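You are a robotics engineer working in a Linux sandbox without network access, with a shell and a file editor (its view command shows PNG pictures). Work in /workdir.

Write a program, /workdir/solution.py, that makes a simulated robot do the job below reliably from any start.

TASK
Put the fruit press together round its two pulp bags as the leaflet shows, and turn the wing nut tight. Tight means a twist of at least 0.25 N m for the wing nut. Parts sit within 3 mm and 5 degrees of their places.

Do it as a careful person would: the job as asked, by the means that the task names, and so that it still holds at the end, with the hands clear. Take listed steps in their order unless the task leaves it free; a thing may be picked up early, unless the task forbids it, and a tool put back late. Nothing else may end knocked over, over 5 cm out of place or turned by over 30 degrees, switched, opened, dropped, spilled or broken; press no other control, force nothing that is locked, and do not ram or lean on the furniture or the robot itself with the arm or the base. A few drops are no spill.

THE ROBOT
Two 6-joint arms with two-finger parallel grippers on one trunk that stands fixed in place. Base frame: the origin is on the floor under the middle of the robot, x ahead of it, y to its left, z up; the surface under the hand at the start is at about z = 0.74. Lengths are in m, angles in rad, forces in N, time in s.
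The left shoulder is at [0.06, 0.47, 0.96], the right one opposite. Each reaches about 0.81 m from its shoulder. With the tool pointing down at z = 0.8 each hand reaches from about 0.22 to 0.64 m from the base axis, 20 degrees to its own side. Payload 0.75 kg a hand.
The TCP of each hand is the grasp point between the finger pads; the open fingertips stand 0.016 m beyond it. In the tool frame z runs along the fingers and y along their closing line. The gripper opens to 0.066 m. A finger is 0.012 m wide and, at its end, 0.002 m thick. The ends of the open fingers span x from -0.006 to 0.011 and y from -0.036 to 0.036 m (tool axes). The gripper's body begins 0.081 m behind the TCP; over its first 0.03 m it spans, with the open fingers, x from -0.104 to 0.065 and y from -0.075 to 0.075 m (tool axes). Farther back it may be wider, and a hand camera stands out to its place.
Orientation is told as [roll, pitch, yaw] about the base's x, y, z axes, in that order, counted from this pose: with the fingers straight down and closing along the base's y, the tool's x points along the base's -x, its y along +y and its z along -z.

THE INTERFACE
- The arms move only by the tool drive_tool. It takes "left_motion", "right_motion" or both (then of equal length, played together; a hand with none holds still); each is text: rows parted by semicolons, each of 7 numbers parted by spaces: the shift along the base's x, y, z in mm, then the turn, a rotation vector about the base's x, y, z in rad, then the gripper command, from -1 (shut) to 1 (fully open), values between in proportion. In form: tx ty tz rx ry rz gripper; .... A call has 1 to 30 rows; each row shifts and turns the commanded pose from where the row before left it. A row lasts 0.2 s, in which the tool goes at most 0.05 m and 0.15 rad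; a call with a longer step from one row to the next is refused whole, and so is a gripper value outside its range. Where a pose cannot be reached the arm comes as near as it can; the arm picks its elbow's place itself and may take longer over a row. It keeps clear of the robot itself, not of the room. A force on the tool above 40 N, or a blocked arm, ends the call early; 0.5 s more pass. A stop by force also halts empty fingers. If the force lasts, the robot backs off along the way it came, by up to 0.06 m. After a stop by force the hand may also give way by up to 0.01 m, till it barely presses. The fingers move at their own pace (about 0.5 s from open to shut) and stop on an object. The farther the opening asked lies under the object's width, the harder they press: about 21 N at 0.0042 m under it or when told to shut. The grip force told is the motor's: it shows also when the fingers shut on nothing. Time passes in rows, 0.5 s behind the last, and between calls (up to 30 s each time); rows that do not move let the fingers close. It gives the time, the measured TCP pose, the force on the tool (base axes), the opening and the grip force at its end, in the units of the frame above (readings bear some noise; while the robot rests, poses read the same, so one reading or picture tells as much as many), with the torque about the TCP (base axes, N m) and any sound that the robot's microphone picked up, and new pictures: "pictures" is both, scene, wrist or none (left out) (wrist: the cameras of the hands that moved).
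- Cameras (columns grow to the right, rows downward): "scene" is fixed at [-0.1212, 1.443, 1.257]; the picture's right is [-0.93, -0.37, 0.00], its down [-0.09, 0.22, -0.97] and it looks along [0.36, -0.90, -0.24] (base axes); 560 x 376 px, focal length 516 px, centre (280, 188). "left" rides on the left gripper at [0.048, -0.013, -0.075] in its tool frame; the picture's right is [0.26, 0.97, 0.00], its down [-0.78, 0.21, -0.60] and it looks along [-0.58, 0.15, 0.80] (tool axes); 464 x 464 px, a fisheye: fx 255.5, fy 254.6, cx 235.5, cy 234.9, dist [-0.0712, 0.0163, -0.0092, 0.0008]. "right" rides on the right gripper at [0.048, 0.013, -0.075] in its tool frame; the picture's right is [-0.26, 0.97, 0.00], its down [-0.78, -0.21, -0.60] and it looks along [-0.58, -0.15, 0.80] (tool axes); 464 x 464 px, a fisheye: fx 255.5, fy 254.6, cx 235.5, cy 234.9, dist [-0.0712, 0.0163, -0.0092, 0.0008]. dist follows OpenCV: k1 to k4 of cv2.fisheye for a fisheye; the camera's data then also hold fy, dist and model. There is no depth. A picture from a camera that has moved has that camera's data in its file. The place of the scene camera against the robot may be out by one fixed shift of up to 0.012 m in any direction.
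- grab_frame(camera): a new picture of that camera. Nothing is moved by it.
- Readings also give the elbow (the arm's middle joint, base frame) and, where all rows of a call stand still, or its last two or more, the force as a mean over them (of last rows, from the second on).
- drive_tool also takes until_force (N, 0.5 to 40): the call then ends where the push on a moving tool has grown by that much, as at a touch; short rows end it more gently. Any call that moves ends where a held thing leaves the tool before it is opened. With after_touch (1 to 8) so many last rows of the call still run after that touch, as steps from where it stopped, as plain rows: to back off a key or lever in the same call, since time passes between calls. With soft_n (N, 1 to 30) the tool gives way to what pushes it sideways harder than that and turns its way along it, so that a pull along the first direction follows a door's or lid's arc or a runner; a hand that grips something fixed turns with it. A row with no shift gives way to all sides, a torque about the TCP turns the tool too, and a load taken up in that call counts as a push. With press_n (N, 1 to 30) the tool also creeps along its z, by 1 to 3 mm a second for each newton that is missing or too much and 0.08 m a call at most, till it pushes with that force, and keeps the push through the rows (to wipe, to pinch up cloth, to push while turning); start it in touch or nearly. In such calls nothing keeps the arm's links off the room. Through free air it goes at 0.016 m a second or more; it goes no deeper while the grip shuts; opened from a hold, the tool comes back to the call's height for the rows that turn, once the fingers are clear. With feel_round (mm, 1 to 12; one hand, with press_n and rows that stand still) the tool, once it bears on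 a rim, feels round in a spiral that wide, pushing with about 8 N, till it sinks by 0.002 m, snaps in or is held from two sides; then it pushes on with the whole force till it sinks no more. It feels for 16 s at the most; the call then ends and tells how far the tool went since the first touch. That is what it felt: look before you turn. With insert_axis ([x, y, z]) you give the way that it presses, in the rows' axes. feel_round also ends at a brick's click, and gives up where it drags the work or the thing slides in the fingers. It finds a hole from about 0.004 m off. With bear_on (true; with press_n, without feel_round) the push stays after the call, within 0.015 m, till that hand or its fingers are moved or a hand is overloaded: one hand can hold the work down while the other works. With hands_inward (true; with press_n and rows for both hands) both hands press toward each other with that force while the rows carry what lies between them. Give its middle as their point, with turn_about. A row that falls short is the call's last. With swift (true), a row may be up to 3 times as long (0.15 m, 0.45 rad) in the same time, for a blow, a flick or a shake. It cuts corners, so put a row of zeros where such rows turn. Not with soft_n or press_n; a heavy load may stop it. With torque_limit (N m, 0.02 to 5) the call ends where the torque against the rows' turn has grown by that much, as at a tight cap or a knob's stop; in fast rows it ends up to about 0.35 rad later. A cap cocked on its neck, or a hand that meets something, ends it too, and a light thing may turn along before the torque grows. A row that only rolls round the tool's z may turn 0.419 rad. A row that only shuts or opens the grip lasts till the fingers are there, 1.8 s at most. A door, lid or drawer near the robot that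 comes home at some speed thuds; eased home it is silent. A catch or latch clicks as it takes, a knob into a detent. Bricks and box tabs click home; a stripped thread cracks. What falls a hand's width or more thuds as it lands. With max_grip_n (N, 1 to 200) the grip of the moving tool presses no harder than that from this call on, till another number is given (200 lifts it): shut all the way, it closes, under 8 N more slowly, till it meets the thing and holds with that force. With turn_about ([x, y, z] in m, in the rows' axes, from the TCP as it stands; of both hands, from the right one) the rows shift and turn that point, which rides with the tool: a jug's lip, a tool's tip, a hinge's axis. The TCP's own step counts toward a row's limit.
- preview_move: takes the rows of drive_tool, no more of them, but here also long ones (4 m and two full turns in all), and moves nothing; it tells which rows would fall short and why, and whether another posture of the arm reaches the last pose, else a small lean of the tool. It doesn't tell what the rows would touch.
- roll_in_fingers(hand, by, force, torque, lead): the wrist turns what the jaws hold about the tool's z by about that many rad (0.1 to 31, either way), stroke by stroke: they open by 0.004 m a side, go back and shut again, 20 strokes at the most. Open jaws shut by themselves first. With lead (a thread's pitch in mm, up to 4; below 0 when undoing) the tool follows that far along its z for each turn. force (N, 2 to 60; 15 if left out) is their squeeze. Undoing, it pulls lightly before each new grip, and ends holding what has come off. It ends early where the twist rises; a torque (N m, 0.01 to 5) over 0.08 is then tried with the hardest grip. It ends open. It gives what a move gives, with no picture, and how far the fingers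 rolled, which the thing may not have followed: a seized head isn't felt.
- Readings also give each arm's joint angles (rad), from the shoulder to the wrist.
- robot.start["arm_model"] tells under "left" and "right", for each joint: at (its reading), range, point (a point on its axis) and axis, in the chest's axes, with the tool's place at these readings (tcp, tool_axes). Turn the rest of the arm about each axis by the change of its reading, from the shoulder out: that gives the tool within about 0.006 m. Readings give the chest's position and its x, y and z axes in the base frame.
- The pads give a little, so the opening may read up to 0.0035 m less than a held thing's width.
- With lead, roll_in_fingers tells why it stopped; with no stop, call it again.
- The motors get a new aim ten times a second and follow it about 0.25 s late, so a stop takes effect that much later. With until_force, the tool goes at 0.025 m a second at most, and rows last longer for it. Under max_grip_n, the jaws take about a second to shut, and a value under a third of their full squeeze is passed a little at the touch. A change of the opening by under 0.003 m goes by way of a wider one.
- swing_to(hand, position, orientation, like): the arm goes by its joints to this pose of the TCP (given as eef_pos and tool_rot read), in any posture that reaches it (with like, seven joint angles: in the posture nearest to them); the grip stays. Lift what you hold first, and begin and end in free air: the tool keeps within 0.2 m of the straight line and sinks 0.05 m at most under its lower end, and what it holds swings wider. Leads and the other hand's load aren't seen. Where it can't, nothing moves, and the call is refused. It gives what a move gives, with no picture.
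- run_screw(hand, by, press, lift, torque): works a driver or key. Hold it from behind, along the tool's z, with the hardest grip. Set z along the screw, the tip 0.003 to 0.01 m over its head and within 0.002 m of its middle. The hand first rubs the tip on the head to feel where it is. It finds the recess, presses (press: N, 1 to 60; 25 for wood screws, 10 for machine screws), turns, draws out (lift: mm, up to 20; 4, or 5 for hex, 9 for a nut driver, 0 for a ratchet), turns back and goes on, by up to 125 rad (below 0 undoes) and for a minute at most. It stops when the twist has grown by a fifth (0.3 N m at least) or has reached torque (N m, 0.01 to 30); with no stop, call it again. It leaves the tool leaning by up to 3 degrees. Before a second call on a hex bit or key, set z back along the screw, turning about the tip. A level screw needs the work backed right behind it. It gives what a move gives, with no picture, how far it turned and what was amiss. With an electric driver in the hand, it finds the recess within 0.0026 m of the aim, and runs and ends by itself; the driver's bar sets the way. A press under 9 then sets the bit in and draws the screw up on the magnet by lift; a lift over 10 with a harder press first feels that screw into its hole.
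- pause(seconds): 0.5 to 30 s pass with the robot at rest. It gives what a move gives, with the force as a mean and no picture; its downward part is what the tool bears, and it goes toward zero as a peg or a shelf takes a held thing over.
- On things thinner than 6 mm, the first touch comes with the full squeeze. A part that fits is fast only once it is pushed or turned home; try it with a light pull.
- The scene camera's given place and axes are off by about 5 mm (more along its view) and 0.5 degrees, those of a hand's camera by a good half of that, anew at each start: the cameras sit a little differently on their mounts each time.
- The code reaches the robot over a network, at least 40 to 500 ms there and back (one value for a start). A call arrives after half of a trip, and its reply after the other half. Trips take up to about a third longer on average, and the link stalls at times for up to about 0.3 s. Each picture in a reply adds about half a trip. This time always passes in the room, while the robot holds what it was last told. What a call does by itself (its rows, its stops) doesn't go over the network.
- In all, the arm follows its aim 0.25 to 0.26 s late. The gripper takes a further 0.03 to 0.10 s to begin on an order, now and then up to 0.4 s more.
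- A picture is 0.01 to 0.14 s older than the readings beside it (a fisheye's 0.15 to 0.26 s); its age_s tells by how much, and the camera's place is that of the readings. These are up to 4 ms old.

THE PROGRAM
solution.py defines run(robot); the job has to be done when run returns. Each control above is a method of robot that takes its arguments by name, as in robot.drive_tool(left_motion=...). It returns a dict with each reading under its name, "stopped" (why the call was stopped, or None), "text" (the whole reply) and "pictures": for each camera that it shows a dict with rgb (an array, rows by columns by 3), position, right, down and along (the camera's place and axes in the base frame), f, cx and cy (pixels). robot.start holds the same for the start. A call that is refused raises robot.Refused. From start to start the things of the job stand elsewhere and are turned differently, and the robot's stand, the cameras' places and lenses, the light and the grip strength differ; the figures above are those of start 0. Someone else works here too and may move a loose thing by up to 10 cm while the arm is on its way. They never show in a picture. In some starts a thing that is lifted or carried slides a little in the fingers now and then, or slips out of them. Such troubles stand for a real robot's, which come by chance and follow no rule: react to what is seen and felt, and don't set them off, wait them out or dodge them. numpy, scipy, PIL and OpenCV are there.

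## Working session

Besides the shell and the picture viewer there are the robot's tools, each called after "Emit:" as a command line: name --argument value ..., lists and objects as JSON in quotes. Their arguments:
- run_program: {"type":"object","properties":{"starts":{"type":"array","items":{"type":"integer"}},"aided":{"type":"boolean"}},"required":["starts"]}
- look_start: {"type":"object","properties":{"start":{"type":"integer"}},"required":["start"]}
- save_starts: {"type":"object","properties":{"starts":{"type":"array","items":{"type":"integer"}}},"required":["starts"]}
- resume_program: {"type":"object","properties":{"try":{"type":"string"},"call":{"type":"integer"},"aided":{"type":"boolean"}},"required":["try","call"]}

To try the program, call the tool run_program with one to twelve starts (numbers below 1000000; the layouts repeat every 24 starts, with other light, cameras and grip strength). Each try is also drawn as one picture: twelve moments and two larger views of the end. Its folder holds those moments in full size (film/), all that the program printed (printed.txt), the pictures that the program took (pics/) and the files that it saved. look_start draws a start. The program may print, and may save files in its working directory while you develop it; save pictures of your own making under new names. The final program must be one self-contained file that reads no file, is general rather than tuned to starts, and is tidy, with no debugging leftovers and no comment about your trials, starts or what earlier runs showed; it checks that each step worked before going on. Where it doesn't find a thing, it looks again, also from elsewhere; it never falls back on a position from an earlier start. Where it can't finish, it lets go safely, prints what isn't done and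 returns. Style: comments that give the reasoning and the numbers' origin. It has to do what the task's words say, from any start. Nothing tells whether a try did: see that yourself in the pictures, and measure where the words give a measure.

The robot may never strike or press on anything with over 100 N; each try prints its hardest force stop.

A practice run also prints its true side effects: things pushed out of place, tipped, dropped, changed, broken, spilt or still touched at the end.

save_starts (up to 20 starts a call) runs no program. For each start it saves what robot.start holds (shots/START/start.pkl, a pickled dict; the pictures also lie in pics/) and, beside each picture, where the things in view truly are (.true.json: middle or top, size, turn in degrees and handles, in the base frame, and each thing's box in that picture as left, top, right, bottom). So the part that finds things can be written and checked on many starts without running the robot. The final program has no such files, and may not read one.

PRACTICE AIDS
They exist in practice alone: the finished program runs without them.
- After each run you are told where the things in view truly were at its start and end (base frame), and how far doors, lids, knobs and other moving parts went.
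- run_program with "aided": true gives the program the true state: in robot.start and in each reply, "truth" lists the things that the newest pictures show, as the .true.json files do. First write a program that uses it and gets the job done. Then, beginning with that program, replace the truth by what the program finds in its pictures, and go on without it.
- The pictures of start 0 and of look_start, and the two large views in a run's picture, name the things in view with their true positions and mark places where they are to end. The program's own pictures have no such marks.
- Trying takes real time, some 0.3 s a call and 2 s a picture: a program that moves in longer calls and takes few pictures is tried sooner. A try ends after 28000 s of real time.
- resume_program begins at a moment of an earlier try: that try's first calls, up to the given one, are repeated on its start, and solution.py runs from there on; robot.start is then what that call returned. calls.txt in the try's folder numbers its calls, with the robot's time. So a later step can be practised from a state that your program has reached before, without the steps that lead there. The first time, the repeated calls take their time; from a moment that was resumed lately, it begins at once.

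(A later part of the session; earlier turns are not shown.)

```bash
cd /workdir && cat src/70_hands.py src/80_job.py
```

```text
# ---------------------------------------------------------------- picking and placing
LIFT = 0.045  # takes the fingers clear of a part, or a part out of the rack


class Place(NamedTuple):
    """Where a part is to go."""
    T: np.ndarray  # in the pan's axes if it is in the press, else in the room's
    in_press: bool = False
    catches: tuple = ()  # the heights over the place at which the part may catch on a rim
    drop: float = 0.0  # from how high it may be let slide home where the fingers have no room
    feel: bool = False  # whether the hand may feel for the way in; a tall part would tip in the fingers
    lean: float = 1.3  # how far from straight down the fingers may point

    @property
    def lift(self):
        """How far above the place the part, or the fingers that have let it go, are free."""
        return max((LIFT, *(catch + 0.015 for catch in self.catches)))


class Hands:
    def __init__(self, room, eyes):
        self.room, self.eyes = room, eyes

    def pose_of(self, place):
        return self.eyes.pan.T @ place.T if place.in_press else place.T

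    def place_costs(self, arm, thing, place):
        """As Room.holds, for each height of letting go; and these heights. If the thing is in the hand,
        the only grip is the one that it has."""
        drops, held = np.linspace(0, place.drop, 1 + math.ceil(place.drop / 0.004)), bool(arm.load)
        grips = [Grip(inv(arm.load[1]), arm.opening + 0.002, 0, 0)] if held else None
        return np.array([self.room.holds(arm, thing, shifted(self.pose_of(place), drop * UP), place.lift - drop,
                                         grips, True, held, place.lean) + 50 * drop for drop in drops]), drops

    def place_table(self, thing, place):
        """The cost of putting the thing there, for each arm (rows) and grip (columns)."""
        return np.array([self.place_costs(arm, thing, place)[0].min((0, 1)) for arm in self.room.arms])

    def pick_table(self, thing, place=None):
        """The same for taking it from where it is, or from the place."""
        T, lift = (self.pose_of(place), place.lift) if place else (thing.T, LIFT)
        return np.array([self.room.holds(arm, thing, T, lift).min(0) for arm in self.room.arms]) + 0.3 * thing.mishaps

    def pick(self, arm, thing, index):
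        """Takes the thing with its grip of that index."""
        shape, room = thing.shape, self.room
        grip, lift = shape.grips[index], thing.seat.lift if thing.seat else LIFT
        costs = room.holds(arm, thing, thing.T, lift, [grip])[:, 0]
        q = arm.ik(thing.T @ shape.alike @ grip.T)
        attitude = shape.alike[np.argmin(costs + 0.1 * np.nan_to_num(norm(q[:, 3:] - [0, 1.3, 0], axis=1)))]
        thing.T = thing.T @ attitude
        room.go(arm, arm.ik(shifted(thing.T @ grip.T, lift * UP)))
        if arm.grip < FULL_OPENING:
            arm.set_grip(FULL_OPENING)
        # One view cannot tell the distance well, so the part's height is taken as known.
        views, doubt = unexplained(room, [self.eyes.look(arm)], [thing]), spread(0.003, 0.003, 0.0004, 0.01, 0.01, 0.05)
        fit = refined(room, shape, thing.T, doubt, views, [thing], 7)
        note("pick", shape.name, arm.side, index, fit.quality, fit.score, fit.count, gap(fit.T, thing.T) * 1e3)  #dev
        shot("pick", views[0], [(shape, fit.T)])  #dev
        if fit.score < 0.5 or fit.quality < 0.1:
            raise Lost(thing)
        thing.T, tool = fit.T, fit.T @ grip.T
        arm.set_grip(grip.opening)
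        arm.approach(shifted(tool, 0.024 * UP), PAD)
        for stop in (0.008, 0):
            if not arm.sink(lambda: -arm.miss(tool, PAD)[2], stop):
                raise Lost(thing, "was in the way of the fingers")
            note("down", arm.miss(shifted(tool, stop * UP), PAD) * 1e3)  #dev
        arm.set_grip(0)
        note("shut", arm.opening, grip.width, arm.miss(tool, PAD) * 1e3)  #dev
        if not -0.006 < arm.opening - grip.width < 0.004:
            raise Lost(thing, "was missed by the fingers")
        held = inv(arm.tool) @ thing.T
        held[1, 3] = inv(grip.T)[1, 3]  # the fingers have centred it
        arm.load, arm.load_width, thing.seat = (thing, held), arm.opening, None
        arm.slide(lift * UP, rest=2)
        self.eyes.in_hand(self.eyes.look(arm), play=2)

    def hover(self, arm, place):
        """Holds the load just above its place, as the hand's camera sees both. Returns the load's
        goal, its attitude there, and from how high it has to be let go."""
        thing, shape, eyes = arm.load[0], arm.load[0].shape, self.eyes
        top = max((*place.catches, 0.004))
        for _ in range(3):
            held = arm.load[1]
            costs, drops = self.place_costs(arm, thing, place)
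            if not np.isfinite(costs.min()):
                raise NoWay("no room to put the %s down" % shape.name)
            costs += 0.02 * np.nan_to_num(norm(arm.ik(self.pose_of(place) @ shape.alike @ inv(held)) - arm.q, axis=1))[:, None]
            drop, attitude, _ = np.unravel_index(costs.argmin(), costs.shape)
            goal = self.pose_of(place) @ shape.alike[attitude]
            note("put", shape.name, arm.side, place.in_press, costs.min(), drops[drop])  #dev
            self.room.go(arm, arm.ik(shifted(goal, (top + 0.016) * UP) @ inv(held)))
            view = eyes.look(arm)
            eyes.in_hand(view)
            if place.in_press:
                pan = eyes.sight_pan(view)
                if pan is None:
                    raise Lost(eyes.pan)
                goal = pan @ place.T @ shape.alike[attitude]
            if norm(gap(arm.load[1], held)[3:]) < 0.06:
                break
        return goal, shape.alike[attitude], drops[drop]

    def lower(self, arm, place, goal, drop):
        """Lowers the load in short steps, so that it is not forced if it catches on a rim; then the
        hand feels for the way in. Tells whether the load came down to the drop. With no drop it is
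        lowered till it bears, because pictures tell least well how far down it hangs."""
        tool = goal @ inv(arm.load[1])
        point = apply(inv(tool), self.pose_of(place)[:3, 3])
        top = max((*place.catches, 0.004))
        stops = [catch - depth for catch in place.catches for depth in (0.006, 0.013)]
        stops = sorted([stop for stop in (*stops, *np.arange(drop + 0.005, top - 0.02, 0.025)) if stop > drop + 0.003]
                       + ([drop] if drop else [-0.005, -0.011, -0.017]), reverse=True)

        def height():
            return -arm.miss(tool, point)[2]

        arm.approach(shifted(tool, (top + 0.005) * UP), point, 0.001)
        for stop in stops:
            if height() > stop + 0.003 and not arm.sink(height, stop):
                caught = height()
                note("caught", stop, arm.miss(tool, point) * 1e3, arm.reply[arm.side + "_force"])  #dev
                if caught < max(place.drop + 0.002, 0.004):
                    return True
                if not place.feel:
                    return caught < min(place.catches or (0.025,)) - 0.009  # past the rim it finds its own way
                arm.relax()
                arm.slide(0.003 * UP)
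                arm.feel()
                note("felt", arm.miss(tool, point) * 1e3)  #dev
                if height() > max(caught - 0.003, drop + 0.004):
                    return False
            note("down", stop, arm.miss(shifted(tool, stop * UP), point) * 1e3, arm.reply[arm.side + "_force"])  #dev
        return height() < drop + 0.004

    def let_go(self, arm, lift):
        """Opens as far as there is room, and draws the fingers off upward."""
        thing, _ = arm.load
        arm.relax()
        openings = np.minimum(arm.opening + 0.002 + np.array([LET_GO, 0.008, 0.012]), FULL_OPENING)
        room = self.room.clearance(arm, np.array([arm.q] * 3), openings, [thing])
        arm.load = None
        arm.set_grip(openings[np.argmax(np.minimum(room, 0.002) + 0.1 * openings)])
        arm.slide(lift * UP)

    def put(self, arm, place):
        """Lowers the load onto its place and lets go."""
        thing, _ = arm.load
        for _ in range(6):
            goal, attitude, drop = self.hover(arm, place)
            if self.lower(arm, place, goal, drop):
                break
            arm.relax()
            arm.slide((goal[2, 3] + place.lift - (arm.tool @ arm.load[1])[2, 3]) * UP)
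        else:
            raise Trouble("the %s does not go into its place" % thing.shape.name)
        thing.T = goal
        self.let_go(arm, max(LIFT, place.lift - drop))
        if place.in_press:
            thing.seat, thing.in_pan = place, place.T @ attitude
            self.eyes.calibration.pan_may_have_moved(0.001, 0.005)
            self.eyes.check_seat(arm, thing)

    def back_off(self, arm):
        """After a setback: eases the hand, and takes it up out of whatever it was doing."""
        if arm.parked or arm.tool[2, 3] > TABLE + SPINDLE_TOP + 0.06 and not arm.aim_is_guess:
            return
        arm.relax()
        if not arm.load:
            arm.set_grip(max(arm.grip, arm.opening + 0.012))
        arm.slide(LIFT * UP)

    def carry(self, thing, place):
        costs = self.pick_table(thing) + self.place_table(thing, place)
        if not np.isfinite(costs.min()):
            raise NoWay("no hand can take the %s there" % thing.shape.name)
        arm, index = np.unravel_index(costs.argmin(), costs.shape)
        thing.mishaps[arm, index] += 1  # unless all goes well
        self.pick(self.room.arms[arm], thing, index)
        self.put(self.room.arms[arm], place)
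        thing.mishaps[arm, index] -= 1

    def free_spots(self, thing, count):
        """Random places on level ground where the thing stands well clear of the others."""
        room, shape = self.room, thing.shape
        points = np.c_[RANDOM.uniform((0.2, -0.55), (0.6, 0.55), (4000, 2)), np.zeros(4000)]
        points[:, 2] = room.lookup(room.height, points)
        radius = norm((shape.skin - shape.middle)[:, :2], axis=1).max()
        rim = points[:, None] + (radius + 0.015) * heading(np.arange(12) * np.pi / 6)
        level = (room.lookup(room.table, rim) & (room.lookup(room.height, rim) == points[:, 2:])
                 & (room.lookup(room.lowest, rim) == points[:, 2:])).all(1)
        points = points[level & (room.distance(points + 0.01 * UP, [thing], ground=False) > radius + 0.025)][:count]
        R = rz(RANDOM.uniform(0, 2 * np.pi, len(points)))
        return [Place(T, drop=0.004) for T in pose(points - R @ (shape.middle * [1, 1, 0]), R)]

    def best_stop(self, thing, stops, onward):
        """The best of the stops on the thing's way to a place whose costs are onward, and its cost."""
        first, best = self.pick_table(thing), (None, np.inf)
        for stop in stops:
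            there = self.pick_table(thing, stop)
            cost = (first + there).min() + (there + onward).min()
            if cost < best[1]:
                best = stop, cost
        return best

    def bring(self, thing, place, stops=None, onward=None):
        """Takes the thing to the place, by way of a stop where it changes hands or grips if need be."""
        onward = self.place_table(thing, place)
        direct = (self.pick_table(thing) + onward).min()
        if direct > 1.5:
            stop, cost = self.best_stop(thing, self.free_spots(thing, 120) if stops is None else stops, onward)
            note("relay", thing.shape.name, direct, cost)  #dev
            if cost + 1 < direct:
                self.carry(thing, stop)
        self.carry(thing, place)
# ---------------------------------------------------------------- the job
def seat(height, catches, drop=0.0, turn=0.0, radius=0.0):
    """A place in the press; all heights are over the table."""
    return Place(pose(radius * heading(turn) + height * UP, rz(turn)), True, tuple(c - height for c in catches), drop,
                 SPINDLE_TOP in catches)


SCREEN_TOP = 0.048
BAG_TOP, STAVE_TOP = SCREEN_TOP + 0.08, 0.155
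HUB_TOP = BAG_TOP + 0.05
SEATS = {SCREEN: [seat(SCREEN_TOP - 0.003, [SPINDLE_TOP, SOCKET_TOP], 0.032)],
         BAG: [seat(SCREEN_TOP, [SCREEN_TOP + 0.019], 0.012, turn) for turn in (0, np.pi)],
         STAVE: [seat(STAVE_TOP - 0.11, [SOCKET_TOP], 0, k * np.pi / 4, SOCKET_RADIUS) for k in range(8)],
         HOOP: [seat(STAVE_TOP - 0.018, [STAVE_TOP])],
         PLATE: [seat(BAG_TOP, [SPINDLE_TOP, STAVE_TOP + 0.003])],
         WASHER: [seat(HUB_TOP, [SPINDLE_TOP], 0.004)],
         NUT: [seat(SPINDLE_TOP, [SPINDLE_TOP])]}


# The robot refuses to aim a low hand nearer to its bench than this, and in pulling the pan the hand
# trails its aim by the stretch (20 N at 0.5 N a mm).
NEAREST_PULL, STRETCH = 0.204, 0.04


class Job:
    def __init__(self, robot):
        self.room = Room([Arm(robot, "left"), Arm(robot, "right")])
        self.eyes = Eyes(robot, self.room)
        self.hands = Hands(self.room, self.eyes)
        self.pan_is_near, self.pulls, self.setbacks_in_a_row = False, 0, 0
        for arm in self.room.arms:
            find_mount(arm, robot.start["pictures"][arm.side])

    def loose(self, shape):
        return [thing for thing in self.room.things if thing.shape is shape and not thing.seat]

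    def free_seats(self, shape):
        return [seat for seat in SEATS[shape] if all(thing.seat is not seat for thing in self.room.things)]

    def pan_target(self):
        """Where the pan had best stand, and the things in its way there. For the nut one hand must
        reach it straight from above; the nearer it is to the staves' hand, the fewer change hands."""
        room, pan = self.room, self.eyes.pan
        shifts = np.c_[grid(np.arange(-0.26, 0.011, 0.005), np.arange(-0.1, 0.101, 0.005)), np.zeros(55 * 41)]
        way = pan.T[:3, 3] + shifts[:, None] * np.linspace(0.25, 1, 7)[:, None]
        # The pan swings round by some degrees as it is pulled, so its feet need room.
        margin = CELL * ndimage.distance_transform_edt(room.table & (room.height == TABLE))
        feet = room.lookup(margin, way[:, :, None] + FEET @ pan.T[:3, :3].T).min(2)
        left, right = (norm((way[:, -1] - arm.shoulder)[:, :2], axis=1) for arm in room.arms)
        cost = (20 * np.maximum(0, np.minimum(left, right) - 0.51) + 2 * np.maximum(0, left - 0.5)
                + 100 * np.maximum(0, NEAREST_PULL + STRETCH + PAN_RADIUS - way[:, -1, 0])
                + 0.5 * np.maximum(0, right - 0.55) + 0.3 * norm(shifts, axis=1)
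                + 40 * np.maximum(0, 0.035 - feet[:, -1]) + 40 * np.maximum(0, 0.025 - feet.min(1)))
        spout = way + 0.12 * pan.T[:3, 0]
        blocked = {}
        for thing in room.things:
            if thing is not pan and not thing.seat:
                skin = apply(thing.T, thing.shape.skin)[::3, :2]
                body, tip = (norm(at[..., None, :2] - skin, axis=-1).min((1, 2)) for at in (way, spout))
                blocked[thing] = (body < PAN_RADIUS + 0.025) | (tip < 0.04)
                cost = cost + blocked[thing] * (1.0 if thing.shape is STAVE else 0.06)
        cost[norm(shifts, axis=1).argmin()] -= 0.1 + 0.3 * self.pulls  # a small gain is not worth another pull
        best = cost.argmin()
        note("target", shifts[best], cost[best], left[best], right[best], feet[best].min())  #dev
        return shifts[best], [thing for thing in blocked if blocked[thing][best]]

    def clear_away(self, thing, shift):
        """Sets a thing down out of the pan's way, where it can be taken on to its seat."""
        room, hands, pan = self.room, self.hands, self.eyes.pan
        ghosts = [Thing(PAN, shifted(pan.T, share * shift)) for share in (0.5, 1)]
        room.things += ghosts
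        stops = hands.free_spots(thing, 120)
        room.things = room.things[:-2]
        place = SEATS[thing.shape][0]
        pan.T, T = ghosts[1].T, pan.T
        onward = np.minimum(hands.place_table(thing, place), 3)
        pan.T = T
        stop, _ = hands.best_stop(thing, stops, onward)
        if stop is None:
            raise NoWay("no place to put the %s aside" % thing.shape.name)
        hands.carry(thing, stop)

    def drag_pan(self, shift):
        """Pulls the pan by its rim, which is gripped as nearly ahead of its middle as can be,
        with the fingertips just above the spout."""
        room, pan = self.room, self.eyes.pan
        ahead, choices = math.atan2(shift[1], shift[0]), []
        aside, lean, flip = grid(np.radians(np.arange(-60, 61, 5)), np.radians([-15, 0, 10, 20]), [-1, 1]).T
        R = leaning(ahead + aside + np.pi, lean, flip * np.pi / 2)
        tools = pose(pan.T[:3, 3] + 0.103 * heading(ahead + aside) + 0.0575 * UP - R @ PAD, R)
        for arm in room.arms:
            q = arm.ik(np.stack([shifted(tools, step) for step in (0 * UP, LIFT * UP, shift + 0.04 * unit(shift),
                                                                   shift + LIFT * UP)]))
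            slack = arm.slack(q).min(0)
            for i in np.flatnonzero(slack > 0.05):
                if room.clearance(arm, q[[0, 1, 3], i], 0.024, [pan]).min() > 0.005:
                    choices.append((2 * abs(aside[i]) + abs(lean[i]) + 3 * max(0, 0.25 - slack[i]), arm, tools[i]))
        if not choices:
            raise NoWay("no hand can reach the pan's rim")
        cost, arm, tool = min(choices, key=lambda choice: choice[0])
        note("drag", arm.side, cost)  #dev
        room.go(arm, arm.ik(shifted(tool, LIFT * UP)))
        held, seen = inv(pan.T) @ tool, self.eyes.sight_pan(self.eyes.look(arm))
        if seen is None:
            raise Lost(pan)
        tool = seen @ held
        arm.set_grip(0.024)
        arm.approach(shifted(tool, 0.02 * UP), PAD, 0.002)
        arm.slide(arm.miss(tool, PAD)[2] * UP, 0.3)
        arm.set_grip(0)
        note("rim", arm.opening, arm.miss(tool, PAD) * 1e3)  #dev
        for pull in range(3):  # further pulls make up for the stretch
            short = arm.miss(shifted(tool, shift), PAD)[:3] * [1, 1, 0]
            note("pull", arm.opening, arm.miss(shifted(tool, shift), PAD) * 1e3, arm.reply[arm.side + "_force"])  #dev
            if short @ unit(shift) < 0.005 or arm.miss(arm.fk(arm.plan), PAD)[:3] @ unit(shift) > 1.4 * STRETCH:
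                break
            share = (arm.fk(arm.aim)[0, 3] - NEAREST_PULL) / max(-short[0], 0.001)
            arm.slide(short * np.clip(share, 0, min(1, STRETCH / norm(short)) if pull else 1), 0.2)
        note("pulled", arm.opening, arm.miss(shifted(tool, shift), PAD) * 1e3, arm.reply[arm.side + "_force"])  #dev
        arm.relax()
        pan.T = shifted(pan.T, (arm.tool - tool)[:3, 3] * [1, 1, 0])
        self.pulls += 1
        arm.set_grip(0.024)
        arm.slide(0.05 * UP)
        pan.lost = True

    def pull_pan_near(self):
        shift, things = self.pan_target()
        if norm(shift) < 0.012:
            self.pan_is_near = True
        elif things:
            self.clear_away(things[0], shift)
        else:
            self.drag_pan(shift)

    def fit_next(self, shape):
        """Puts in one part of this kind. Parts are matched with seats so that the grips suit both,
        and the seat that would be hardest to fill last comes first."""
        room, hands = self.room, self.hands
        things, seats = self.loose(shape), self.free_seats(shape)
        picks = np.array([hands.pick_table(thing) for thing in things])
        costs = np.array([(picks + hands.place_table(things[0], seat)).min((1, 2)) for seat in seats])
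        costs = np.minimum(costs, 5 + np.minimum(picks.min((1, 2)), 5))
        partners = linear_sum_assignment(costs)[1]
        late = []
        for seat, partner in zip(seats, partners):
            others = [Thing(shape, hands.pose_of(other)) for other in seats if other is not seat]
            room.things += others
            late.append((picks[partner] + hands.place_table(things[0], seat)).min())
            room.things = room.things[:len(room.things) - len(others)]
        first = np.lexsort((costs[np.arange(len(seats)), partners], np.minimum(late, 9)))[-1]
        note("next", shape.name, costs[np.arange(len(seats)), partners], np.array(late), first)  #dev
        stops = [seat for seat in seats if seat is not seats[first]] if shape is STAVE else None
        hands.bring(things[partners[first]], seats[first], stops)

    def deliver(self, arm):
        """Gets rid of a load that a setback has left in the hand: to its seat, or else to the table."""
        hands, thing = self.hands, arm.load[0]
        seats = self.free_seats(thing.shape) if self.pan_is_near and thing.shape is self.next_shape() else []
        for places in (seats if self.setbacks_in_a_row < 2 else [], hands.free_spots(thing, 120)):
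            costs = [hands.place_costs(arm, thing, place)[0].min() for place in places]
            if np.isfinite(costs).any():
                return hands.put(arm, places[np.argmin(costs)])
        raise NoWay("no room to put the %s down" % thing.shape.name)

    def next_shape(self):
        return next((shape for shape in SEATS if self.free_seats(shape)), None)

    def step(self):
        """Does the next thing that is due, by what is known now."""
        room, eyes = self.room, self.eyes
        loaded, lost = [arm for arm in room.arms if arm.load], [thing for thing in room.things if thing.lost]
        if eyes.pan is None or room.unknown_top:
            for arm in room.arms:
                room.park(arm)
            eyes.start_over()
        elif eyes.pan.lost:
            eyes.refind_pan()
        elif loaded:
            self.deliver(loaded[0])
        elif lost:
            eyes.refind(lost[0])
        elif not self.pan_is_near:
            self.pull_pan_near()
        else:
            self.fit_next(self.next_shape())

    def run(self):
        setbacks = 0
        while self.next_shape() is not NUT and setbacks < 8:
            try:
                checkpoint(self, self.next_shape().name)  #dev
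                self.step()
                self.setbacks_in_a_row = 0
            except Trouble as trouble:
                note("TROUBLE", trouble)  #dev
                setbacks += 1
                self.setbacks_in_a_row += 1
                for arm in self.room.arms:
                    with contextlib.suppress(Trouble):
                        self.hands.back_off(arm)
        checkpoint(self, "end")  #dev
        print(self.next_shape().name, setbacks)  #dev
```

```bash
cd /workdir && cat dev/rec.py dev/x3.py dev/x4.py dev/x5.py dev/build.py dev/ed.py dev/acc.py dev/n.sh dev/tr.py dev/shots.py dev/pv.py dev/lv.py
```

```text
import pickle, time, traceback, os, sys, glob
class Rec:
    me=None; truth=None
    def __init__(s,robot):
        s.r=robot; s.start=robot.start; s.Refused=robot.Refused; s.f=open('log.pkl','wb'); s.n=0; s.t=0; pickle.dump(('start',{},robot.start),s.f); Rec.me=s; s.o=open('notes.txt','w')
    def __getattr__(s,name):
        def call(**kw):
            r=getattr(s.r,name)(**kw); s.n+=1; s.t=r.get('t',s.t); s.truth=r.get('truth') or s.truth; pickle.dump((name,kw,r),s.f); s.f.flush(); return r
        return call
def fmt(x):
    if isinstance(x,(float,np.floating)): return '%.3g'%x if abs(x)<1 else '%.1f'%x
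    if isinstance(x,np.ndarray): return '['+' '.join('%.1f'%v if np.abs(x).max()>1 else '%.3f'%v for v in x.ravel())+']'
    if isinstance(x,(list,tuple)): return '('+' '.join(map(fmt,x))+')'
    return str(x)
def note(*a):
    s=Rec.me
    if s: print(s.n,' '.join(map(fmt,a)),file=s.o,flush=True)
    else: print(*map(fmt,a))
CENTRES={PAN:(.0155,0,.1),BAG:(.0275,0,.04),STAVE:(0,0,.055),HOOP:(0,0,.0205),SCREEN:(0,0,.011),PLATE:(0,0,.025),WASHER:(0,0,.003),NUT:(0,0,.018)}
def shot(tag,view,items):
    s=Rec.me
    for sh,T in items:
        c=apply(T,CENTRES[sh]); tt=[t for t in getattr(s,'truth',None) or [] if t['name'] in(sh.name,'press '+sh.name)] if isinstance(s,Rec) else []
        if tt:
            t=min(tt,key=lambda t:norm(t['centre']-c)); period=2*np.pi/len([a for a in sh.alike if a[2,2]>0])
            note('   true',tag,(t['centre']-c)*1e3,'yaw',round(wrap((t['yaw']+{PAN:-90,BAG:90,STAVE:90,HOOP:-90}.get(sh,0))*DEG-yaw_of(T),period)/DEG),'tilt',t['tilt'],round(tilt_of(T)/DEG,1))
    if isinstance(s,Rec):
        with open('shots.pkl','ab') as f: pickle.dump((s.n,tag,view.arm.side,view.camera,view.arm.mount,view.opening,[(sh.name,T) for sh,T in items]),f)
def named():
    N={k:v for k,v in globals().items() if isinstance(v,Shape)}
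    for sh,L in SEATS.items():
        for i,p in enumerate(L): N['seat %s %d'%(sh.name,i)]=p
    for c in(Arm,Room,Thing,Eyes,Hands,Job,Calibration,Solids,Place,View): N[c.__name__]=c
    N['robot']=Rec.me; return N
def checkpoint(job,what=''):
    ids={id(v):k for k,v in named().items() if v is not None}
    def flat(o):
        if id(o) in ids: return ('@',ids[id(o)])
        if type(o).__name__ in('Arm','Room','Thing','Eyes','Hands','Job','Calibration','Solids'):
            if id(o) not in seen: seen[id(o)]=None; seen[id(o)]=(type(o).__name__,{k:flat(v) for k,v in o.__dict__.items() if k not in('views',)})
            return ('#',id(o))
        if type(o) in(list,tuple): return (type(o).__name__,[flat(v) for v in o])
        if type(o) is dict: return ('dict',[(flat(k),flat(v)) for k,v in o.items() if k!='pictures'])
        return ('=',o)
    seen={}; top=flat(job); pickle.dump((top,seen),open('state_%d.pkl'%Rec.me.n,'wb')); note('checkpoint',what,'t',Rec.me.t)
DEFAULTS=dict(Thing=dict(lost=False),Arm=dict(load_width=0),Job=dict(pulls=0,pan_is_near=False,setbacks_in_a_row=0))
def restore(path):
    top,seen=pickle.load(open(path,'rb')); N=named(); objs={i:object.__new__(N[c]) for i,(c,d) in seen.items()}
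    def un(x):
        k,v=x
        return N[v] if k=='@' else objs[v] if k=='#' else v if k=='=' else {un(a):un(b) for a,b in v} if k=='dict' else {'list':list,'tuple':tuple}[k](map(un,v))
    for i,(c,d) in seen.items(): objs[i].__dict__.update(DEFAULTS.get(c,{}),**{k:un(v) for k,v in d.items()})
    for o in objs.values():
        if type(o) is Thing and getattr(o,'mishaps',np.zeros((0,0))).shape[1]!=len(o.shape.grips): o.mishaps=np.zeros((2,len(o.shape.grips)))
    return un(top)
def dev_job(robot):
    """a fresh job, or the saved one whose readings match a resumed start"""
    robot=Rec(robot)
    if robot.start.get('t',0)<1: return Job(robot)
    for f in sorted(glob.glob('/workdir/runs/*_%s/state_*.pkl'%os.getcwd().split('_')[-1]),key=os.path.getmtime)[::-1]:
        seen=pickle.load(open(f,'rb'))[1]
        rs=[dict((k[1],v[1]) for k,v in d['reply'][1]) for c,d in seen.values() if c=='Arm']; r=max(rs,key=lambda r:r['t'])
        same=all(np.abs(np.array([v[1] for v in r[k]])-robot.start[k]).max()<.002 for k in('left_eef_pos','right_eef_pos'))
        if -1<robot.start['t']-r['t']<40 and same:
            robot.n=int(f.split('_')[-1][:-4]); note('resumed',f); job=restore(f); return job
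    raise RuntimeError('no state for t=%s in %s'%(robot.start['t'],os.getcwd()))
def run(robot):
    job=dev_job(robot)
    try: job.run()
    except Exception as e:
        note(traceback.format_exc()); print('FAILED',Rec.me.n,repr(e))
def tr(tag,arm):
    t=[t for t in Rec.me.truth or [] if t['name']=='wing nut']
    note(tag,[(np.array(x['centre'])*1e3,x['yaw'],x['tilt']) for x in t],arm.tool[:3,3]*1e3,'%.2f'%arm.read[5],'%.2f'%arm.plan[5],arm.opening,arm.reply[arm.side+'_force'],arm.reply[arm.side+'_wrist_torque'],arm.reply['text'].split('chest axes')[1].split('\n')[1:])
def run(robot):
    job=dev_job(robot); h=job.hands; room=job.room; eyes=job.eyes
    try:
        nut=job.loose(NUT)[0]; arm=room.arms[1]; grip=NUT.grips[0]
        nut.T=pose(eyes.pan.T[:3,3]+.195*UP,rz(yaw_of(nut.T)))
        for stroke in range(14):
            checkpoint(job,'stroke')
            q=arm.ik(nut.T@NUT.alike@grip.T); nut.T=nut.T@NUT.alike[np.argmin(np.abs(q[:,5]+1.3))]
            room.go(arm,arm.ik(shifted(nut.T@grip.T,LIFT*UP)))
            view=eyes.look(arm); pan=eyes.sight_pan(view)
            nut.T[:2,3]=apply(pan,.195*UP)[:2]
            fit=refined(room,NUT,nut.T,spread(.0007,.0007,.002,.01,.01,.1),[view],[nut],7)
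            note('nut',fit.quality,fit.score,fit.count,gap(fit.T,nut.T)*1e3,(fit.T[2,3]-pan[2,3])*1e3); shot('nut',view,[(NUT,fit.T)])
            nut.T=pose(np.r_[nut.T[:2,3],fit.T[2,3]],rz(yaw_of(fit.T))); tool=nut.T@grip.T
            arm.set_grip(.05); arm.approach(shifted(tool,.024*UP),PAD)
            arm.sink(lambda:-arm.miss(tool,PAD)[2],0); arm.set_grip(0); tr('shut',arm); held=inv(arm.tool)@nut.T
            end=-1.3+np.pi if stroke else 2.7
            end=arm.plan[5]+np.pi if stroke else 1.9
            q=arm.plan.copy(); q[5]=end
            arm.move([q],1.0,rest=1,torque_limit=.4); tr('rolled',arm)
            stopped=arm.reply['stopped']
            nut.T=arm.tool@held
            if stopped: checkpoint(job,'stopped'); break
            arm.relax(); arm.set_grip(.05); arm.slide(LIFT*UP); tr('up',arm)
    except Exception as e:
        note(traceback.format_exc()); print('FAILED',Rec.me.n,repr(e))
def tr(tag,arm):
    t=[t for t in Rec.me.truth or [] if t['name']=='wing nut']
    note(tag,[(np.array(x['centre'])*1e3,x['yaw'],x['tilt']) for x in t],arm.tool[:3,3]*1e3,'%.2f'%arm.read[5],'%.2f'%arm.plan[5],arm.opening,arm.reply[arm.side+'_force'],arm.reply[arm.side+'_wrist_torque'],arm.reply['text'].split('chest axes')[1].split('\n')[1:])
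def run(robot):
    job=dev_job(robot); h=job.hands; room=job.room; eyes=job.eyes
    try:
        nut=job.loose(NUT)[0]; arm=room.arms[1]; grip=NUT.grips[0]
        for stroke in range(14):
            checkpoint(job,'stroke')
            q=arm.ik(nut.T@NUT.alike@grip.T); nut.T=nut.T@NUT.alike[np.argmin(np.abs(q[:,5]+1.3))]
            room.go(arm,arm.ik(shifted(nut.T@grip.T,LIFT*UP)))
            view=eyes.look(arm); pan=eyes.sight_pan(view)
            nut.T[:2,3]=apply(pan,.195*UP)[:2]
            fit=refined(room,NUT,nut.T,spread(.0007,.0007,.002,.01,.01,.1),[view],[nut],7)
            note('nut',fit.quality,fit.score,fit.count,gap(fit.T,nut.T)*1e3,(fit.T[2,3]-pan[2,3])*1e3); shot('nut',view,[(NUT,fit.T)])
            nut.T=pose(np.r_[nut.T[:2,3],fit.T[2,3]],rz(yaw_of(fit.T))); tool=nut.T@grip.T
            arm.set_grip(.05); arm.approach(shifted(tool,.024*UP),PAD)
            arm.sink(lambda:-arm.miss(tool,PAD)[2],0); arm.set_grip(0); tr('shut',arm); held=inv(arm.tool)@nut.T
            arm.move([arm.plan+[0,0,0,0,0,1.8]],1.0,rest=2); tr('rolled',arm)
            for i in range(22):
                arm.move([arm.plan+[0,0,0,0,0,.08]],1.0,rest=2); tr('step',arm)
                if arm.reply['right_wrist_torque'][2]>.75: break
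            checkpoint(job,'tight')
            for i in range(6):
                arm.move([arm.plan-[0,0,0,0,0,.03]],1.0,rest=2); tr('back',arm)
            break
    except Exception as e:
        note(traceback.format_exc()); print('FAILED',Rec.me.n,repr(e))
"""build.py [extra.py ...]: concatenates src/*.py (and dev extras) into solution.py"""
import sys,glob
s=''.join(open(f).read() for f in sorted(glob.glob('/workdir/src/*.py')))
for f in sys.argv[1:]: s+='\n'+open(f).read()
open('/workdir/solution.py','w').write(s.rstrip()+'\n'); compile(s,'solution.py','exec'); print(s.count('\n'),'lines')
"""ed(file, old, new, ...) : exact replacements"""
def ed(f,*a):
    import glob
    f=glob.glob('/workdir/src/'+f+'*')[0] if '/' not in f else f; s=open(f).read()
    for o,n in zip(a[::2],a[1::2]):
        if isinstance(o,tuple):
            i=s.index(o[0]); j=s.index(o[1],i+(o[0]!=o[1])) if o[1] else len(s); s=s[:i]+n+s[j:]
        else:
            assert s.count(o)==1,(s.count(o),o); s=s.replace(o,n)
    open(f,'w').write(s)
"""acc.py runs...: where each load truly was, against its seat, at the end of the trim above it and when checked"""
exec(open('/workdir/dev/lib.py').read())
for d in sys.argv[1:]:
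    L=readlog(d); N=[l.split() for l in open(f'/workdir/runs/{d}/notes.txt') if l[0].isdigit()]; first=int(N[0][0]) if N[0][1]=='resumed' else 0
    def rel(n,name):
        tr=L[n-first][2].get('truth') or []; pan=None
        for k in range(n-first,0,-1):
            pan=[t for t in L[k][2].get('truth') or [] if t['name']=='press pan']
            if pan: break
        P=true_pose(pan[0])[1]; sh=SH[name]; best=None
        for t in tr:
            if t['name']==name:
                for s in SEATS[sh]:
                    G=P@s.T; e=apply(inv(G),np.array(t['centre']))-CENTRES[sh]; per=2*np.pi/len([a for a in sh.alike if a[2,2]>0])
                    r=(e,wrap(yaw_of(true_pose(t)[1])-yaw_of(G),per)/DEG*(per>1),t['tilt'],norm(np.array(t['centre'])-L[n-first][2].get(side+'_eef_pos',last)))
                    if best is None or r[3]+norm(e[:2])<best[3]+norm(best[0][:2]): best=r
        return '%s %d° t%d'%(np.round(best[0]*1e3).astype(int),round(best[1]),best[2]) if best else '?'
    cur=None; line=''; last=np.zeros(3)
    for i,w in enumerate(N):
        n=int(w[0])
        if w[1]=='put' and 'True' in w:
            j=w.index('True'); name=' '.join(w[2:j-1]); side=w[j-1]; cur='hover'
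            if not line: line='%s %d %s %s:'%(d[-7:],n,name[-6:],side[0])
        elif cur and w[1]=='miss' and N[i+1][1]!='miss' and cur=='hover': last=np.array(L[n-first][2][side+'_eef_pos']); line+=' above '+rel(n,name); cur='down'
        elif cur and w[1] in('caught','felt'): line+=' | %s %s'%(w[1],rel(n,name))
        elif cur and w[1]=='check': print(line,'| end',rel(n,name)); cur=None; line=''
        elif cur and w[1]=='TROUBLE': print(line,'| TROUBLE'); cur=None; line=''
#!/bin/bash
# n.sh run from to [pattern of lines to leave out]
awk -v a=${2:-0} -v b=${3:-99999} '$1+0>=a && $1+0<=b && $2!="miss" && $2!="pan"' runs/$1/notes.txt | grep -v '^ ' | grep -Ev "${4:-zzz}" | cut -c1-150
"""tr.py run name [from to]: how the true places of the named things changed"""
exec(open('/workdir/dev/lib.py').read())
d,name,*r=sys.argv[1:]; a,b=map(int,r) if r else (0,9999); L=readlog(d); w=open(f'/workdir/runs/{d}/notes.txt').read().split(); first=int(w[0]) if w[1]=='resumed' else 0
seen=[]
for i,(n,kw,rep) in enumerate(L,first):
    for t in rep.get('truth') or []:
        if name in t['name']:
            k=np.r_[np.array(t['centre'])*1e3,t['yaw']/2,t['tilt']/1.5]
            if all(norm(k-s)>2.5 for s in seen):
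                seen.append(k)
                if a<=i<=b: print(i,n[:5],t['name'][-6:],t['centre'],t['yaw'],t['tilt'])
"""shots.py run scale (call numbers | tag | name)..."""
exec(open('/workdir/dev/lib.py').read())
d,S,*keys=sys.argv[1:]; ims=[]
nums=[k for k in keys if k.isdigit()]; words=[k for k in keys if not k.isdigit()]
for n,tag,v,cam,items in shots(d,lambda n,tag,name:(not nums or str(n) in nums) and all(w in tag+name for w in words))[:24]:
    im=overlay(v,items,float(S),cam=cam); cv2.putText(im,'%d %s'%(n,tag),(2,12),0,.45,(255,255,0)); ims.append(im)
sheet(ims)
"""pv.py scale run:call ...: the pictures of these calls, upright"""
exec(open('/workdir/dev/lib.py').read())
S=float(sys.argv[1]); ims=[]; C={}
for a in sys.argv[2:]:
    d,n=a.split(':'); d=d if '_' in d else last; last=d; n=int(n)
    if d not in C: C={d:readlog(d)}
    L=C[d]; w=open(f'/workdir/runs/{d}/notes.txt').read().split(); k=n-(int(w[0]) if w[1]=='resumed' else 0)
    while not L[k][2].get('pictures'): k-=1
    for p in L[k][2]['pictures'].values():
        im=cv2.resize((255*(p['rgb'][::-1,::-1]/255.)**.75).astype(np.uint8),None,fx=S,fy=S,interpolation=cv2.INTER_CUBIC); cv2.putText(im,a[-12:],(2,12),0,.45,(255,255,0)); ims.append(im)
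sheet(ims,W=1900)
"""lv.py run calls...: pictures with their label maps"""
exec(open('/workdir/dev/lib.py').read())
d,*calls=sys.argv[1:]; ims=[]
st=sorted(glob.glob(f'/workdir/runs/{d}/state_*.pkl'),key=os.path.getmtime)[-1]; job=restore(st); TT={a.side:a.table_tint for a in job.room.arms}; print(TT)
for n,tag,v,cam,items in shots(d,lambda n,tag,name:str(n) in calls):
    v.arm.table_tint=TT[v.arm.side]; sh,T=items[0]
    u=v.pixels(apply(inv(cam)@T,sh.body)); t=tints(v.sample(v.image,u[v.shows(u)]))-v.arm.table_tint; print(n,np.percentile(t,[10,50,90],axis=0).round(2).tolist())
    ims+=[overlay(v,items,1,1,False,cam),np.ascontiguousarray(PAL[v.labels][::-1,::-1])]
sheet(ims,W=1900)
```

```bash
cd /workdir && ls runs | tail -12 && cut -c1-230 runs/024_start20/notes.txt | grep -Ev "miss|pan " | head -50; cat dev/lib.py
```

```text
018_start17
018_start2
018_start20
019_start14
019_start17
019_start2
019_start20
020_start20
021_start20
022_start20
023_start20
024_start20
724 resumed /workdir/runs/023_start20/state_724.pkl
724 checkpoint stroke t 0
726 nut 0.494 0.847 112 [-0.9 -0.2 -0.0 5.9 -4.3 -8.6] 183.0
726    true nut [-4.6 0.2 2.4] yaw 0 tilt 0 0.4
734 shut (([355.0 -78.0 943.0] -55.0 0)) [359.7 -78.4 943.7] -1.25 -1.27 0.0315 (3.6 4.6 9.2) (-0.18 0.19 0.14) ()
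735 rolled (([355.0 -78.0 942.0] -158.0 0)) [359.6 -78.5 943.2] 0.54 0.53 0.0315 (-5.4 -6.2 -5.5) (0.38 0.05 0.12) ()
736 step (([355.0 -78.0 942.0] -162.0 0)) [359.7 -78.4 943.2] 0.62 0.61 0.0315 (1.0 2.2 -0.3) (0.02 0.17 0.15) ()
737 step (([355.0 -78.0 942.0] -167.0 0)) [359.6 -78.5 943.2] 0.70 0.69 0.0315 (-3.7 -4.5 -3.7) (0.41 0.02 0.12) ()
738 step (([355.0 -78.0 942.0] -172.0 0)) [359.6 -78.5 943.2] 0.79 0.77 0.0315 (-4.0 -5.5 -5.7) (0.45 -0.02 0.11) ()
739 step (([355.0 -78.0 942.0] -176.0 0)) [359.6 -78.5 943.1] 0.87 0.85 0.0315 (-3.2 -4.6 -5.0) (0.46 -0.02 0.15) ()
740 step (([355.0 -78.0 942.0] 179.0 0)) [359.6 -78.5 943.1] 0.95 0.93 0.0315 (-1.4 -2.0 -3.6) (0.36 0.16 0.12) ()
741 step (([355.0 -78.0 942.0] 175.0 0)) [359.6 -78.5 943.1] 1.03 1.01 0.0315 (0.5 2.1 0.2) (-0.2 0.17 0.13) ()
742 step (([355.0 -78.0 942.0] 170.0 0)) [359.6 -78.5 943.1] 1.10 1.09 0.0315 (3.6 4.5 0.8) (-0.28 0.25 0.19) ()
743 step (([355.0 -78.0 942.0] 166.0 0)) [359.6 -78.5 943.0] 1.18 1.17 0.0315 (4.1 3.6 2.1) (-0.25 0.25 0.28) ()
744 step (([355.0 -78.0 942.0] 161.0 0)) [359.6 -78.5 943.1] 1.26 1.25 0.0315 (-3.6 -4.7 -5.0) (0.36 0 0.31) ()
745 step (([355.0 -78.0 942.0] 157.0 0)) [359.6 -78.5 943.0] 1.34 1.33 0.0315 (-4.0 -5.6 -5.4) (0.4 -0.06 0.33) ()
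746 step (([355.0 -78.0 942.0] 154.0 0)) [359.9 -78.7 943.0] 1.42 1.41 0.0315 (-3.8 -5.7 -4.2) (0.28 -0.06 0.37) ()
747 step (([355.0 -78.0 942.0] 154.0 0)) [361.0 -79.0 943.1] 1.50 1.49 0.0312 (4.1 3.7 1.9) (0.07 0.03 0.31) ()
748 step (([355.0 -78.0 942.0] 154.0 0)) [361.3 -80.0 943.0] 1.58 1.57 0.0308 (0.1 -2.0 -1.3) (0.12 -0.11 0.2) ()
749 step (([355.0 -78.0 942.0] 153.0 0)) [361.8 -80.5 943.0] 1.66 1.65 0.0306 (1.9 1.2 1.7) (0.17 -0.02 0.45) ()
750 step (([355.0 -78.0 942.0] 150.0 0)) [361.5 -80.7 942.9] 1.73 1.73 0.0306 (-0.1 -0.8 -1.0) (-0.03 -0.13 0.53) ()
751 step (([355.0 -78.0 942.0] 146.0 0)) [361.4 -81.0 943.0] 1.81 1.81 0.0306 (-3.2 -6.6 -4.4) (0.14 -0.3 0.63) ()
752 step (([355.0 -78.0 942.0] 143.0 0)) [361.0 -80.9 943.0] 1.89 1.89 0.0308 (-3.0 -6.0 -4.2) (-0.04 -0.01 0.68) ()
753 step (([355.0 -78.0 942.0] 143.0 0)) [360.6 -80.0 943.1] 1.97 1.97 0.031 (1.1 0.4 -0.7) (-0.11 0.21 0.56) ()
754 step (([355.0 -78.0 942.0] 143.0 0)) [360.2 -79.7 943.1] 2.06 2.05 0.0315 (1.2 0.2 -0.7) (-0.12 0.23 0.51) ()
755 step (([355.0 -78.0 942.0] 143.0 0)) [359.9 -79.5 943.1] 2.14 2.13 0.0315 (3.6 2.8 1.5) (-0.16 0.19 0.42) ()
756 step (([355.0 -78.0 942.0] 142.0 0)) [359.8 -79.5 943.1] 2.22 2.21 0.0312 (2.8 3.1 1.1) (-0.13 0.12 0.38) ()
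757 step (([355.0 -78.0 942.0] 142.0 0)) [359.6 -79.1 943.1] 2.31 2.29 0.0308 (-1.2 -1.3 -2.2) (-0.06 0.13 0.13) ()
757 checkpoint tight t 1207.7
758 back (([355.0 -78.0 942.0] 143.0 0)) [359.6 -79.1 943.2] 2.31 2.26 0.0308 (-4.8 -2.8 -4.4) (0.17 -0.15 -0.67) ()
759 back (([355.0 -78.0 942.0] 143.0 0)) [359.7 -79.4 943.2] 2.28 2.23 0.0308 (-1.2 0.5 -1.1) (-0.16 0.18 -0.57) ()
760 back (([355.0 -78.0 942.0] 143.0 0)) [359.8 -79.8 943.3] 2.25 2.20 0.031 (-8.1 -8.3 -6.2) (0.18 -0.09 -0.56) ()
761 back (([355.0 -78.0 942.0] 143.0 0)) [359.8 -79.4 943.3] 2.22 2.17 0.0312 (-1.4 -0.7 -1.4) (-0.05 -0.06 -0.55) ()
762 back (([355.0 -78.0 942.0] 143.0 0)) [359.8 -79.0 943.2] 2.18 2.14 0.0312 (1.2 2.9 0.5) (-0.11 -0.01 -0.51) ()
763 back (([355.0 -78.0 942.0] 144.0 0)) [359.8 -79.4 943.3] 2.15 2.11 0.0315 (-6.5 -7.1 -5.5) (0.1 -0.09 -0.5) ()
import glob,pickle,sys,time,json,os
for _f in sorted(glob.glob('/workdir/src/*.py')): exec(compile(open(_f).read(),_f,'exec'))
exec(compile(open('/workdir/dev/rec.py').read(),'rec.py','exec'))
np.set_printoptions(suppress=True,linewidth=190,precision=4)
def readlog(d):
    f=open(f'/workdir/runs/{d}/log.pkl','rb'); L=[]
    while True:
        try: L.append(pickle.load(f))
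        except Exception: return L
class Dummy:
    def __init__(s,start): s.start=start
def sheet(ims,out='/workdir/v/a.png',W=1800):
    rows=[[]]
    for i in ims:
        if sum(j.shape[1] for j in rows[-1])+i.shape[1]>W and rows[-1]: rows.append([])
        rows[-1].append(i)
    R=[np.hstack([cv2.copyMakeBorder(np.ascontiguousarray(i),0,max(j.shape[0] for j in r)-i.shape[0],0,2,0) for i in r]) for r in rows]
    w=max(r.shape[1] for r in R); cv2.imwrite(out,np.vstack([cv2.copyMakeBorder(r,0,2,0,w-r.shape[1],0) for r in R])[:,:,::-1])
def overlay(view,items,S=2,gam=0.7,crop=True,cam=None):
    """items: (shape,T) in world"""
    im=cv2.resize((255*(view.image/255.)**gam).astype(np.uint8),None,fx=S,fy=S,interpolation=cv2.INTER_CUBIC); U=[np.zeros((0,2))]
    for sh,T in items:
        s=Sight(view,view.camera if cam is None else cam,Solids()); u=(s.pixels(apply(T,s.visible(sh,T)[:,0]))+.5)*S-.5; U.append(u)
        for p in u: cv2.circle(im,(int(p[0]*16),int(p[1]*16)),14,(0,255,255),-1,cv2.LINE_AA,4)
    U=np.vstack(U)
    if crop and len(U):
        U=np.clip(U,0,464*S); lo=np.maximum(U.min(0)-25,0).astype(int); hi=(U.max(0)+25).astype(int); im=im[lo[1]:hi[1],lo[0]:hi[0]]
    return np.ascontiguousarray(im[::-1,::-1])
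def tune(fn,par,groups,widths=(3,2,2,1.5,1.5,1,1,.8,.8),pd=.003,verbose=True):
    """groups: [[sights,T,doubt]]; fits shape parameters (dict) and poses together"""
    keys=list(par); p0=np.array([par[k] for k in keys],float); p=p0.copy(); n=len(keys); T0=[g[1] for g in groups]
    for width in widths:
        shapes=[fn(**dict(zip(keys,p+1e-5*e))) for e in np.vstack([np.zeros(n),np.eye(n)])]; data=[]
        for sights,T,doubt in groups:
            F=[]
            for s in sights:
                eye=apply(inv(T),s.eye); O=[sh.outline(eye) for sh in shapes]; e=O[0]; W=apply(T,e[:,0])
                ok=s.view.shows(s.pixels(W))&~shapes[0].solids.hide(eye,e[:,0])&~s.screens.hide(s.eye,W,skin=-.0005)
                if ok.sum()<5: continue
                J,wh,st=s.measure(e[ok],T,max(3,int(2.5*width)),shapes[0].plain and shapes[0].material)
                Jp=np.stack([(((o[ok,0]-e[ok,0])/1e-5@T[:3,:3].T)*J[:,:3]).sum(1) for o in O[1:]],1)
                F.append((J,Jp,wh,st))
            data.append([np.concatenate(x) for x in zip(*F)] if F else None)
        dp=np.zeros(n); X=np.zeros((len(groups),6))
        for it in range(5):
            H=np.eye(n)/pd**2; g=-(p+dp-p0)/pd**2; keep=[]
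            for i,(d,(sg,T,doubt)) in enumerate(zip(data,groups)):
                if d is None: keep.append(None); continue
                J,Jp,wh,st=d; off=wh-(J@X[i]+Jp@dp)[:,None]; pull=st**2*np.exp(-.5*(off/width)**2); tot=pull.sum(1); w=tot/(tot+.003)/width**2; r=(pull*off).sum(1)/(tot+1e-12)
                P=np.linalg.inv(doubt); A=J.T@(J*w[:,None])+P; B=J.T@(Jp*w[:,None]); a=J.T@(w*r)-P@(gap(T,T0[i])+X[i]); Ai=np.linalg.inv(A)
                H+=Jp.T@(Jp*w[:,None])-B.T@Ai@B; g+=Jp.T@(w*r)-B.T@Ai@a; keep.append((Ai,B,a))
            st_=np.linalg.solve(H,g); dp+=st_
            for i,k in enumerate(keep):
                if k: X[i]+=k[0]@(k[2]-k[1]@st_)
        p+=dp
        for i,g_ in enumerate(groups): g_[1]=nudged(g_[1],X[i])
    if verbose: print(' '.join('%s=%.4f(%.1f)'%(k,v,s*1e3) for k,v,s in zip(keys,p,np.sqrt(np.diag(np.linalg.inv(H))))))
    return dict(zip(keys,p))
def load(d):
    """arms, views (with .call, .truth) of a logged run"""
    L=readlog(d); st=L[0][2]; arms=[Arm(Dummy(st),h) for h in('left','right')]; V=[]
    for a in arms: find_mount(a,st['pictures'][a.side])
    for i,(n,kw,r) in enumerate(L[1:],1):
        if n=='grab_frame':
            if kw['camera']=='scene': continue
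            a=arms[kw['camera']=='right']; v=View(a,r['pictures'][a.side]); v.call=i; v.truth=r.get('truth'); V.append(v)
        elif 'left_eef_pos' in r:
            for a in arms: a.take(r)
    return arms,V
SH={s.name:s for s in (SCREEN,BAG,STAVE,HOOP,PLATE,WASHER,NUT)}; SH['press pan']=PAN
def true_pose(t):
    """(shape, level pose) from a truth entry; the tilt's direction is not told"""
    s=SH[t['name']]; yaw=(t['yaw']+{PAN:-90,BAG:90,STAVE:90,HOOP:-90}.get(s,0))*DEG
    c={PAN:(.0155,0,.1),BAG:(.0275,0,.04),STAVE:(0,0,.055),HOOP:(0,0,.0205),SCREEN:(0,0,.011),PLATE:(0,0,.025),WASHER:(0,0,.003),NUT:(0,0,.018)}[s]
    return s,pose(np.array(t['centre'])-rz(yaw)@c,rz(yaw))
def truth_of(k):
    T={}
    for f in ('scene','left','right'):
        for t in json.load(open(f'/workdir/shots/{k%24}/pics/000_{f}.true.json'))['things']:
            if t['name'] in SH: T[(t['name'],*t['centre'])]=t
    return list(T.values())
def labelled(k,LAB={}):
    if not LAB: LAB.update(pickle.load(open('/workdir/dev/lab.pkl','rb')))
    arms,V=load(f'012_start{k}')
    for a,(o,m) in zip(arms,LAB[k]['cal']): a.offset,a.mount=o,m
    S=dict(SH,pan=PAN)
    return arms,V,[Thing(S[n],T) for n,T,e,t in LAB[k]['things']]
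PAL=np.array([(0,0,0),(60,60,60),(255,255,255),(240,220,170),(120,80,40),(255,150,0),(0,160,0),(255,0,0),(255,100,255),(255,255,0),(120,200,255)],np.uint8)
def culprit(room,arm,q):
    b,r=arm_balls(arm,q,max(arm.opening,arm.grip)); n=len(b); w=()
    if arm.load: b=np.vstack([b,apply(arm.fk(q)@arm.load[1],arm.load[0].shape.skin)]); r=np.r_[r,np.zeros(len(b)-n)]; w=[arm.load[0]]
    d=room.distance(b,w)-r; i=d.argmin(); o=min((t for t in room.things if t not in w),key=lambda t:t.shape.bulk.distance(apply(inv(t.T),b[i:i+1]))[0])
    return '%.1fmm %s%d at %s near %s'%(d[i]*1e3,'load' if i>=n else 'ball',i,b[i].round(3),o.shape.name)
class Replay:
    """plays a run's logged replies back, from call n on"""
    def __init__(s,d,n):
        s.L=readlog(d); s.first=int(open(f'/workdir/runs/{d}/notes.txt').read().split()[0]) if s.L[0][2].get('t',0)>1 else 0
        s.start=s.L[0][2]; s.n=n; s.t=0; s.o=sys.stdout; s.Refused=KeyError; Rec.me=s
    def __getattr__(s,name):
        def call(**kw):
            s.n+=1
            if s.n-s.first>=len(s.L): raise EOFError
            nm,k,r=s.L[s.n-s.first]
            if nm!=name: raise EOFError((s.n,nm,name))
            return r
        return call
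def replay(d,n):
    Replay(d,n); return restore(f'/workdir/runs/{d}/state_{n}.pkl')
def resumed(d):
    w=open(f'/workdir/runs/{d}/notes.txt').read().split(); Replay(d,int(w[0])); return restore(w[2])
def shots(d,sel=lambda n,tag,name:True):
    """(call, tag, view, camera, items) for the fits that a run noted"""
    L=readlog(d); w=open(f'/workdir/runs/{d}/notes.txt').read().split(); first=int(w[0]) if w[1]=='resumed' else 0
    f=open(f'/workdir/runs/{d}/shots.pkl','rb'); S=dict(SH,pan=PAN); out=[]
    class A: pass
    while True:
        try: n,tag,side,cam,mount,op,items=pickle.load(f)
        except EOFError: return out
        if sel(n,tag,items[0][0]):
            a=A(); a.read=None; a.opening=op; a.mount=mount; a.side=side; k=n-first
            while side not in (L[k][2].get('pictures') or {}): k-=1
            v=View(a,L[k][2]['pictures'][side]); out.append((n,tag,v,cam,[(S[s],T) for s,T in items]))
```

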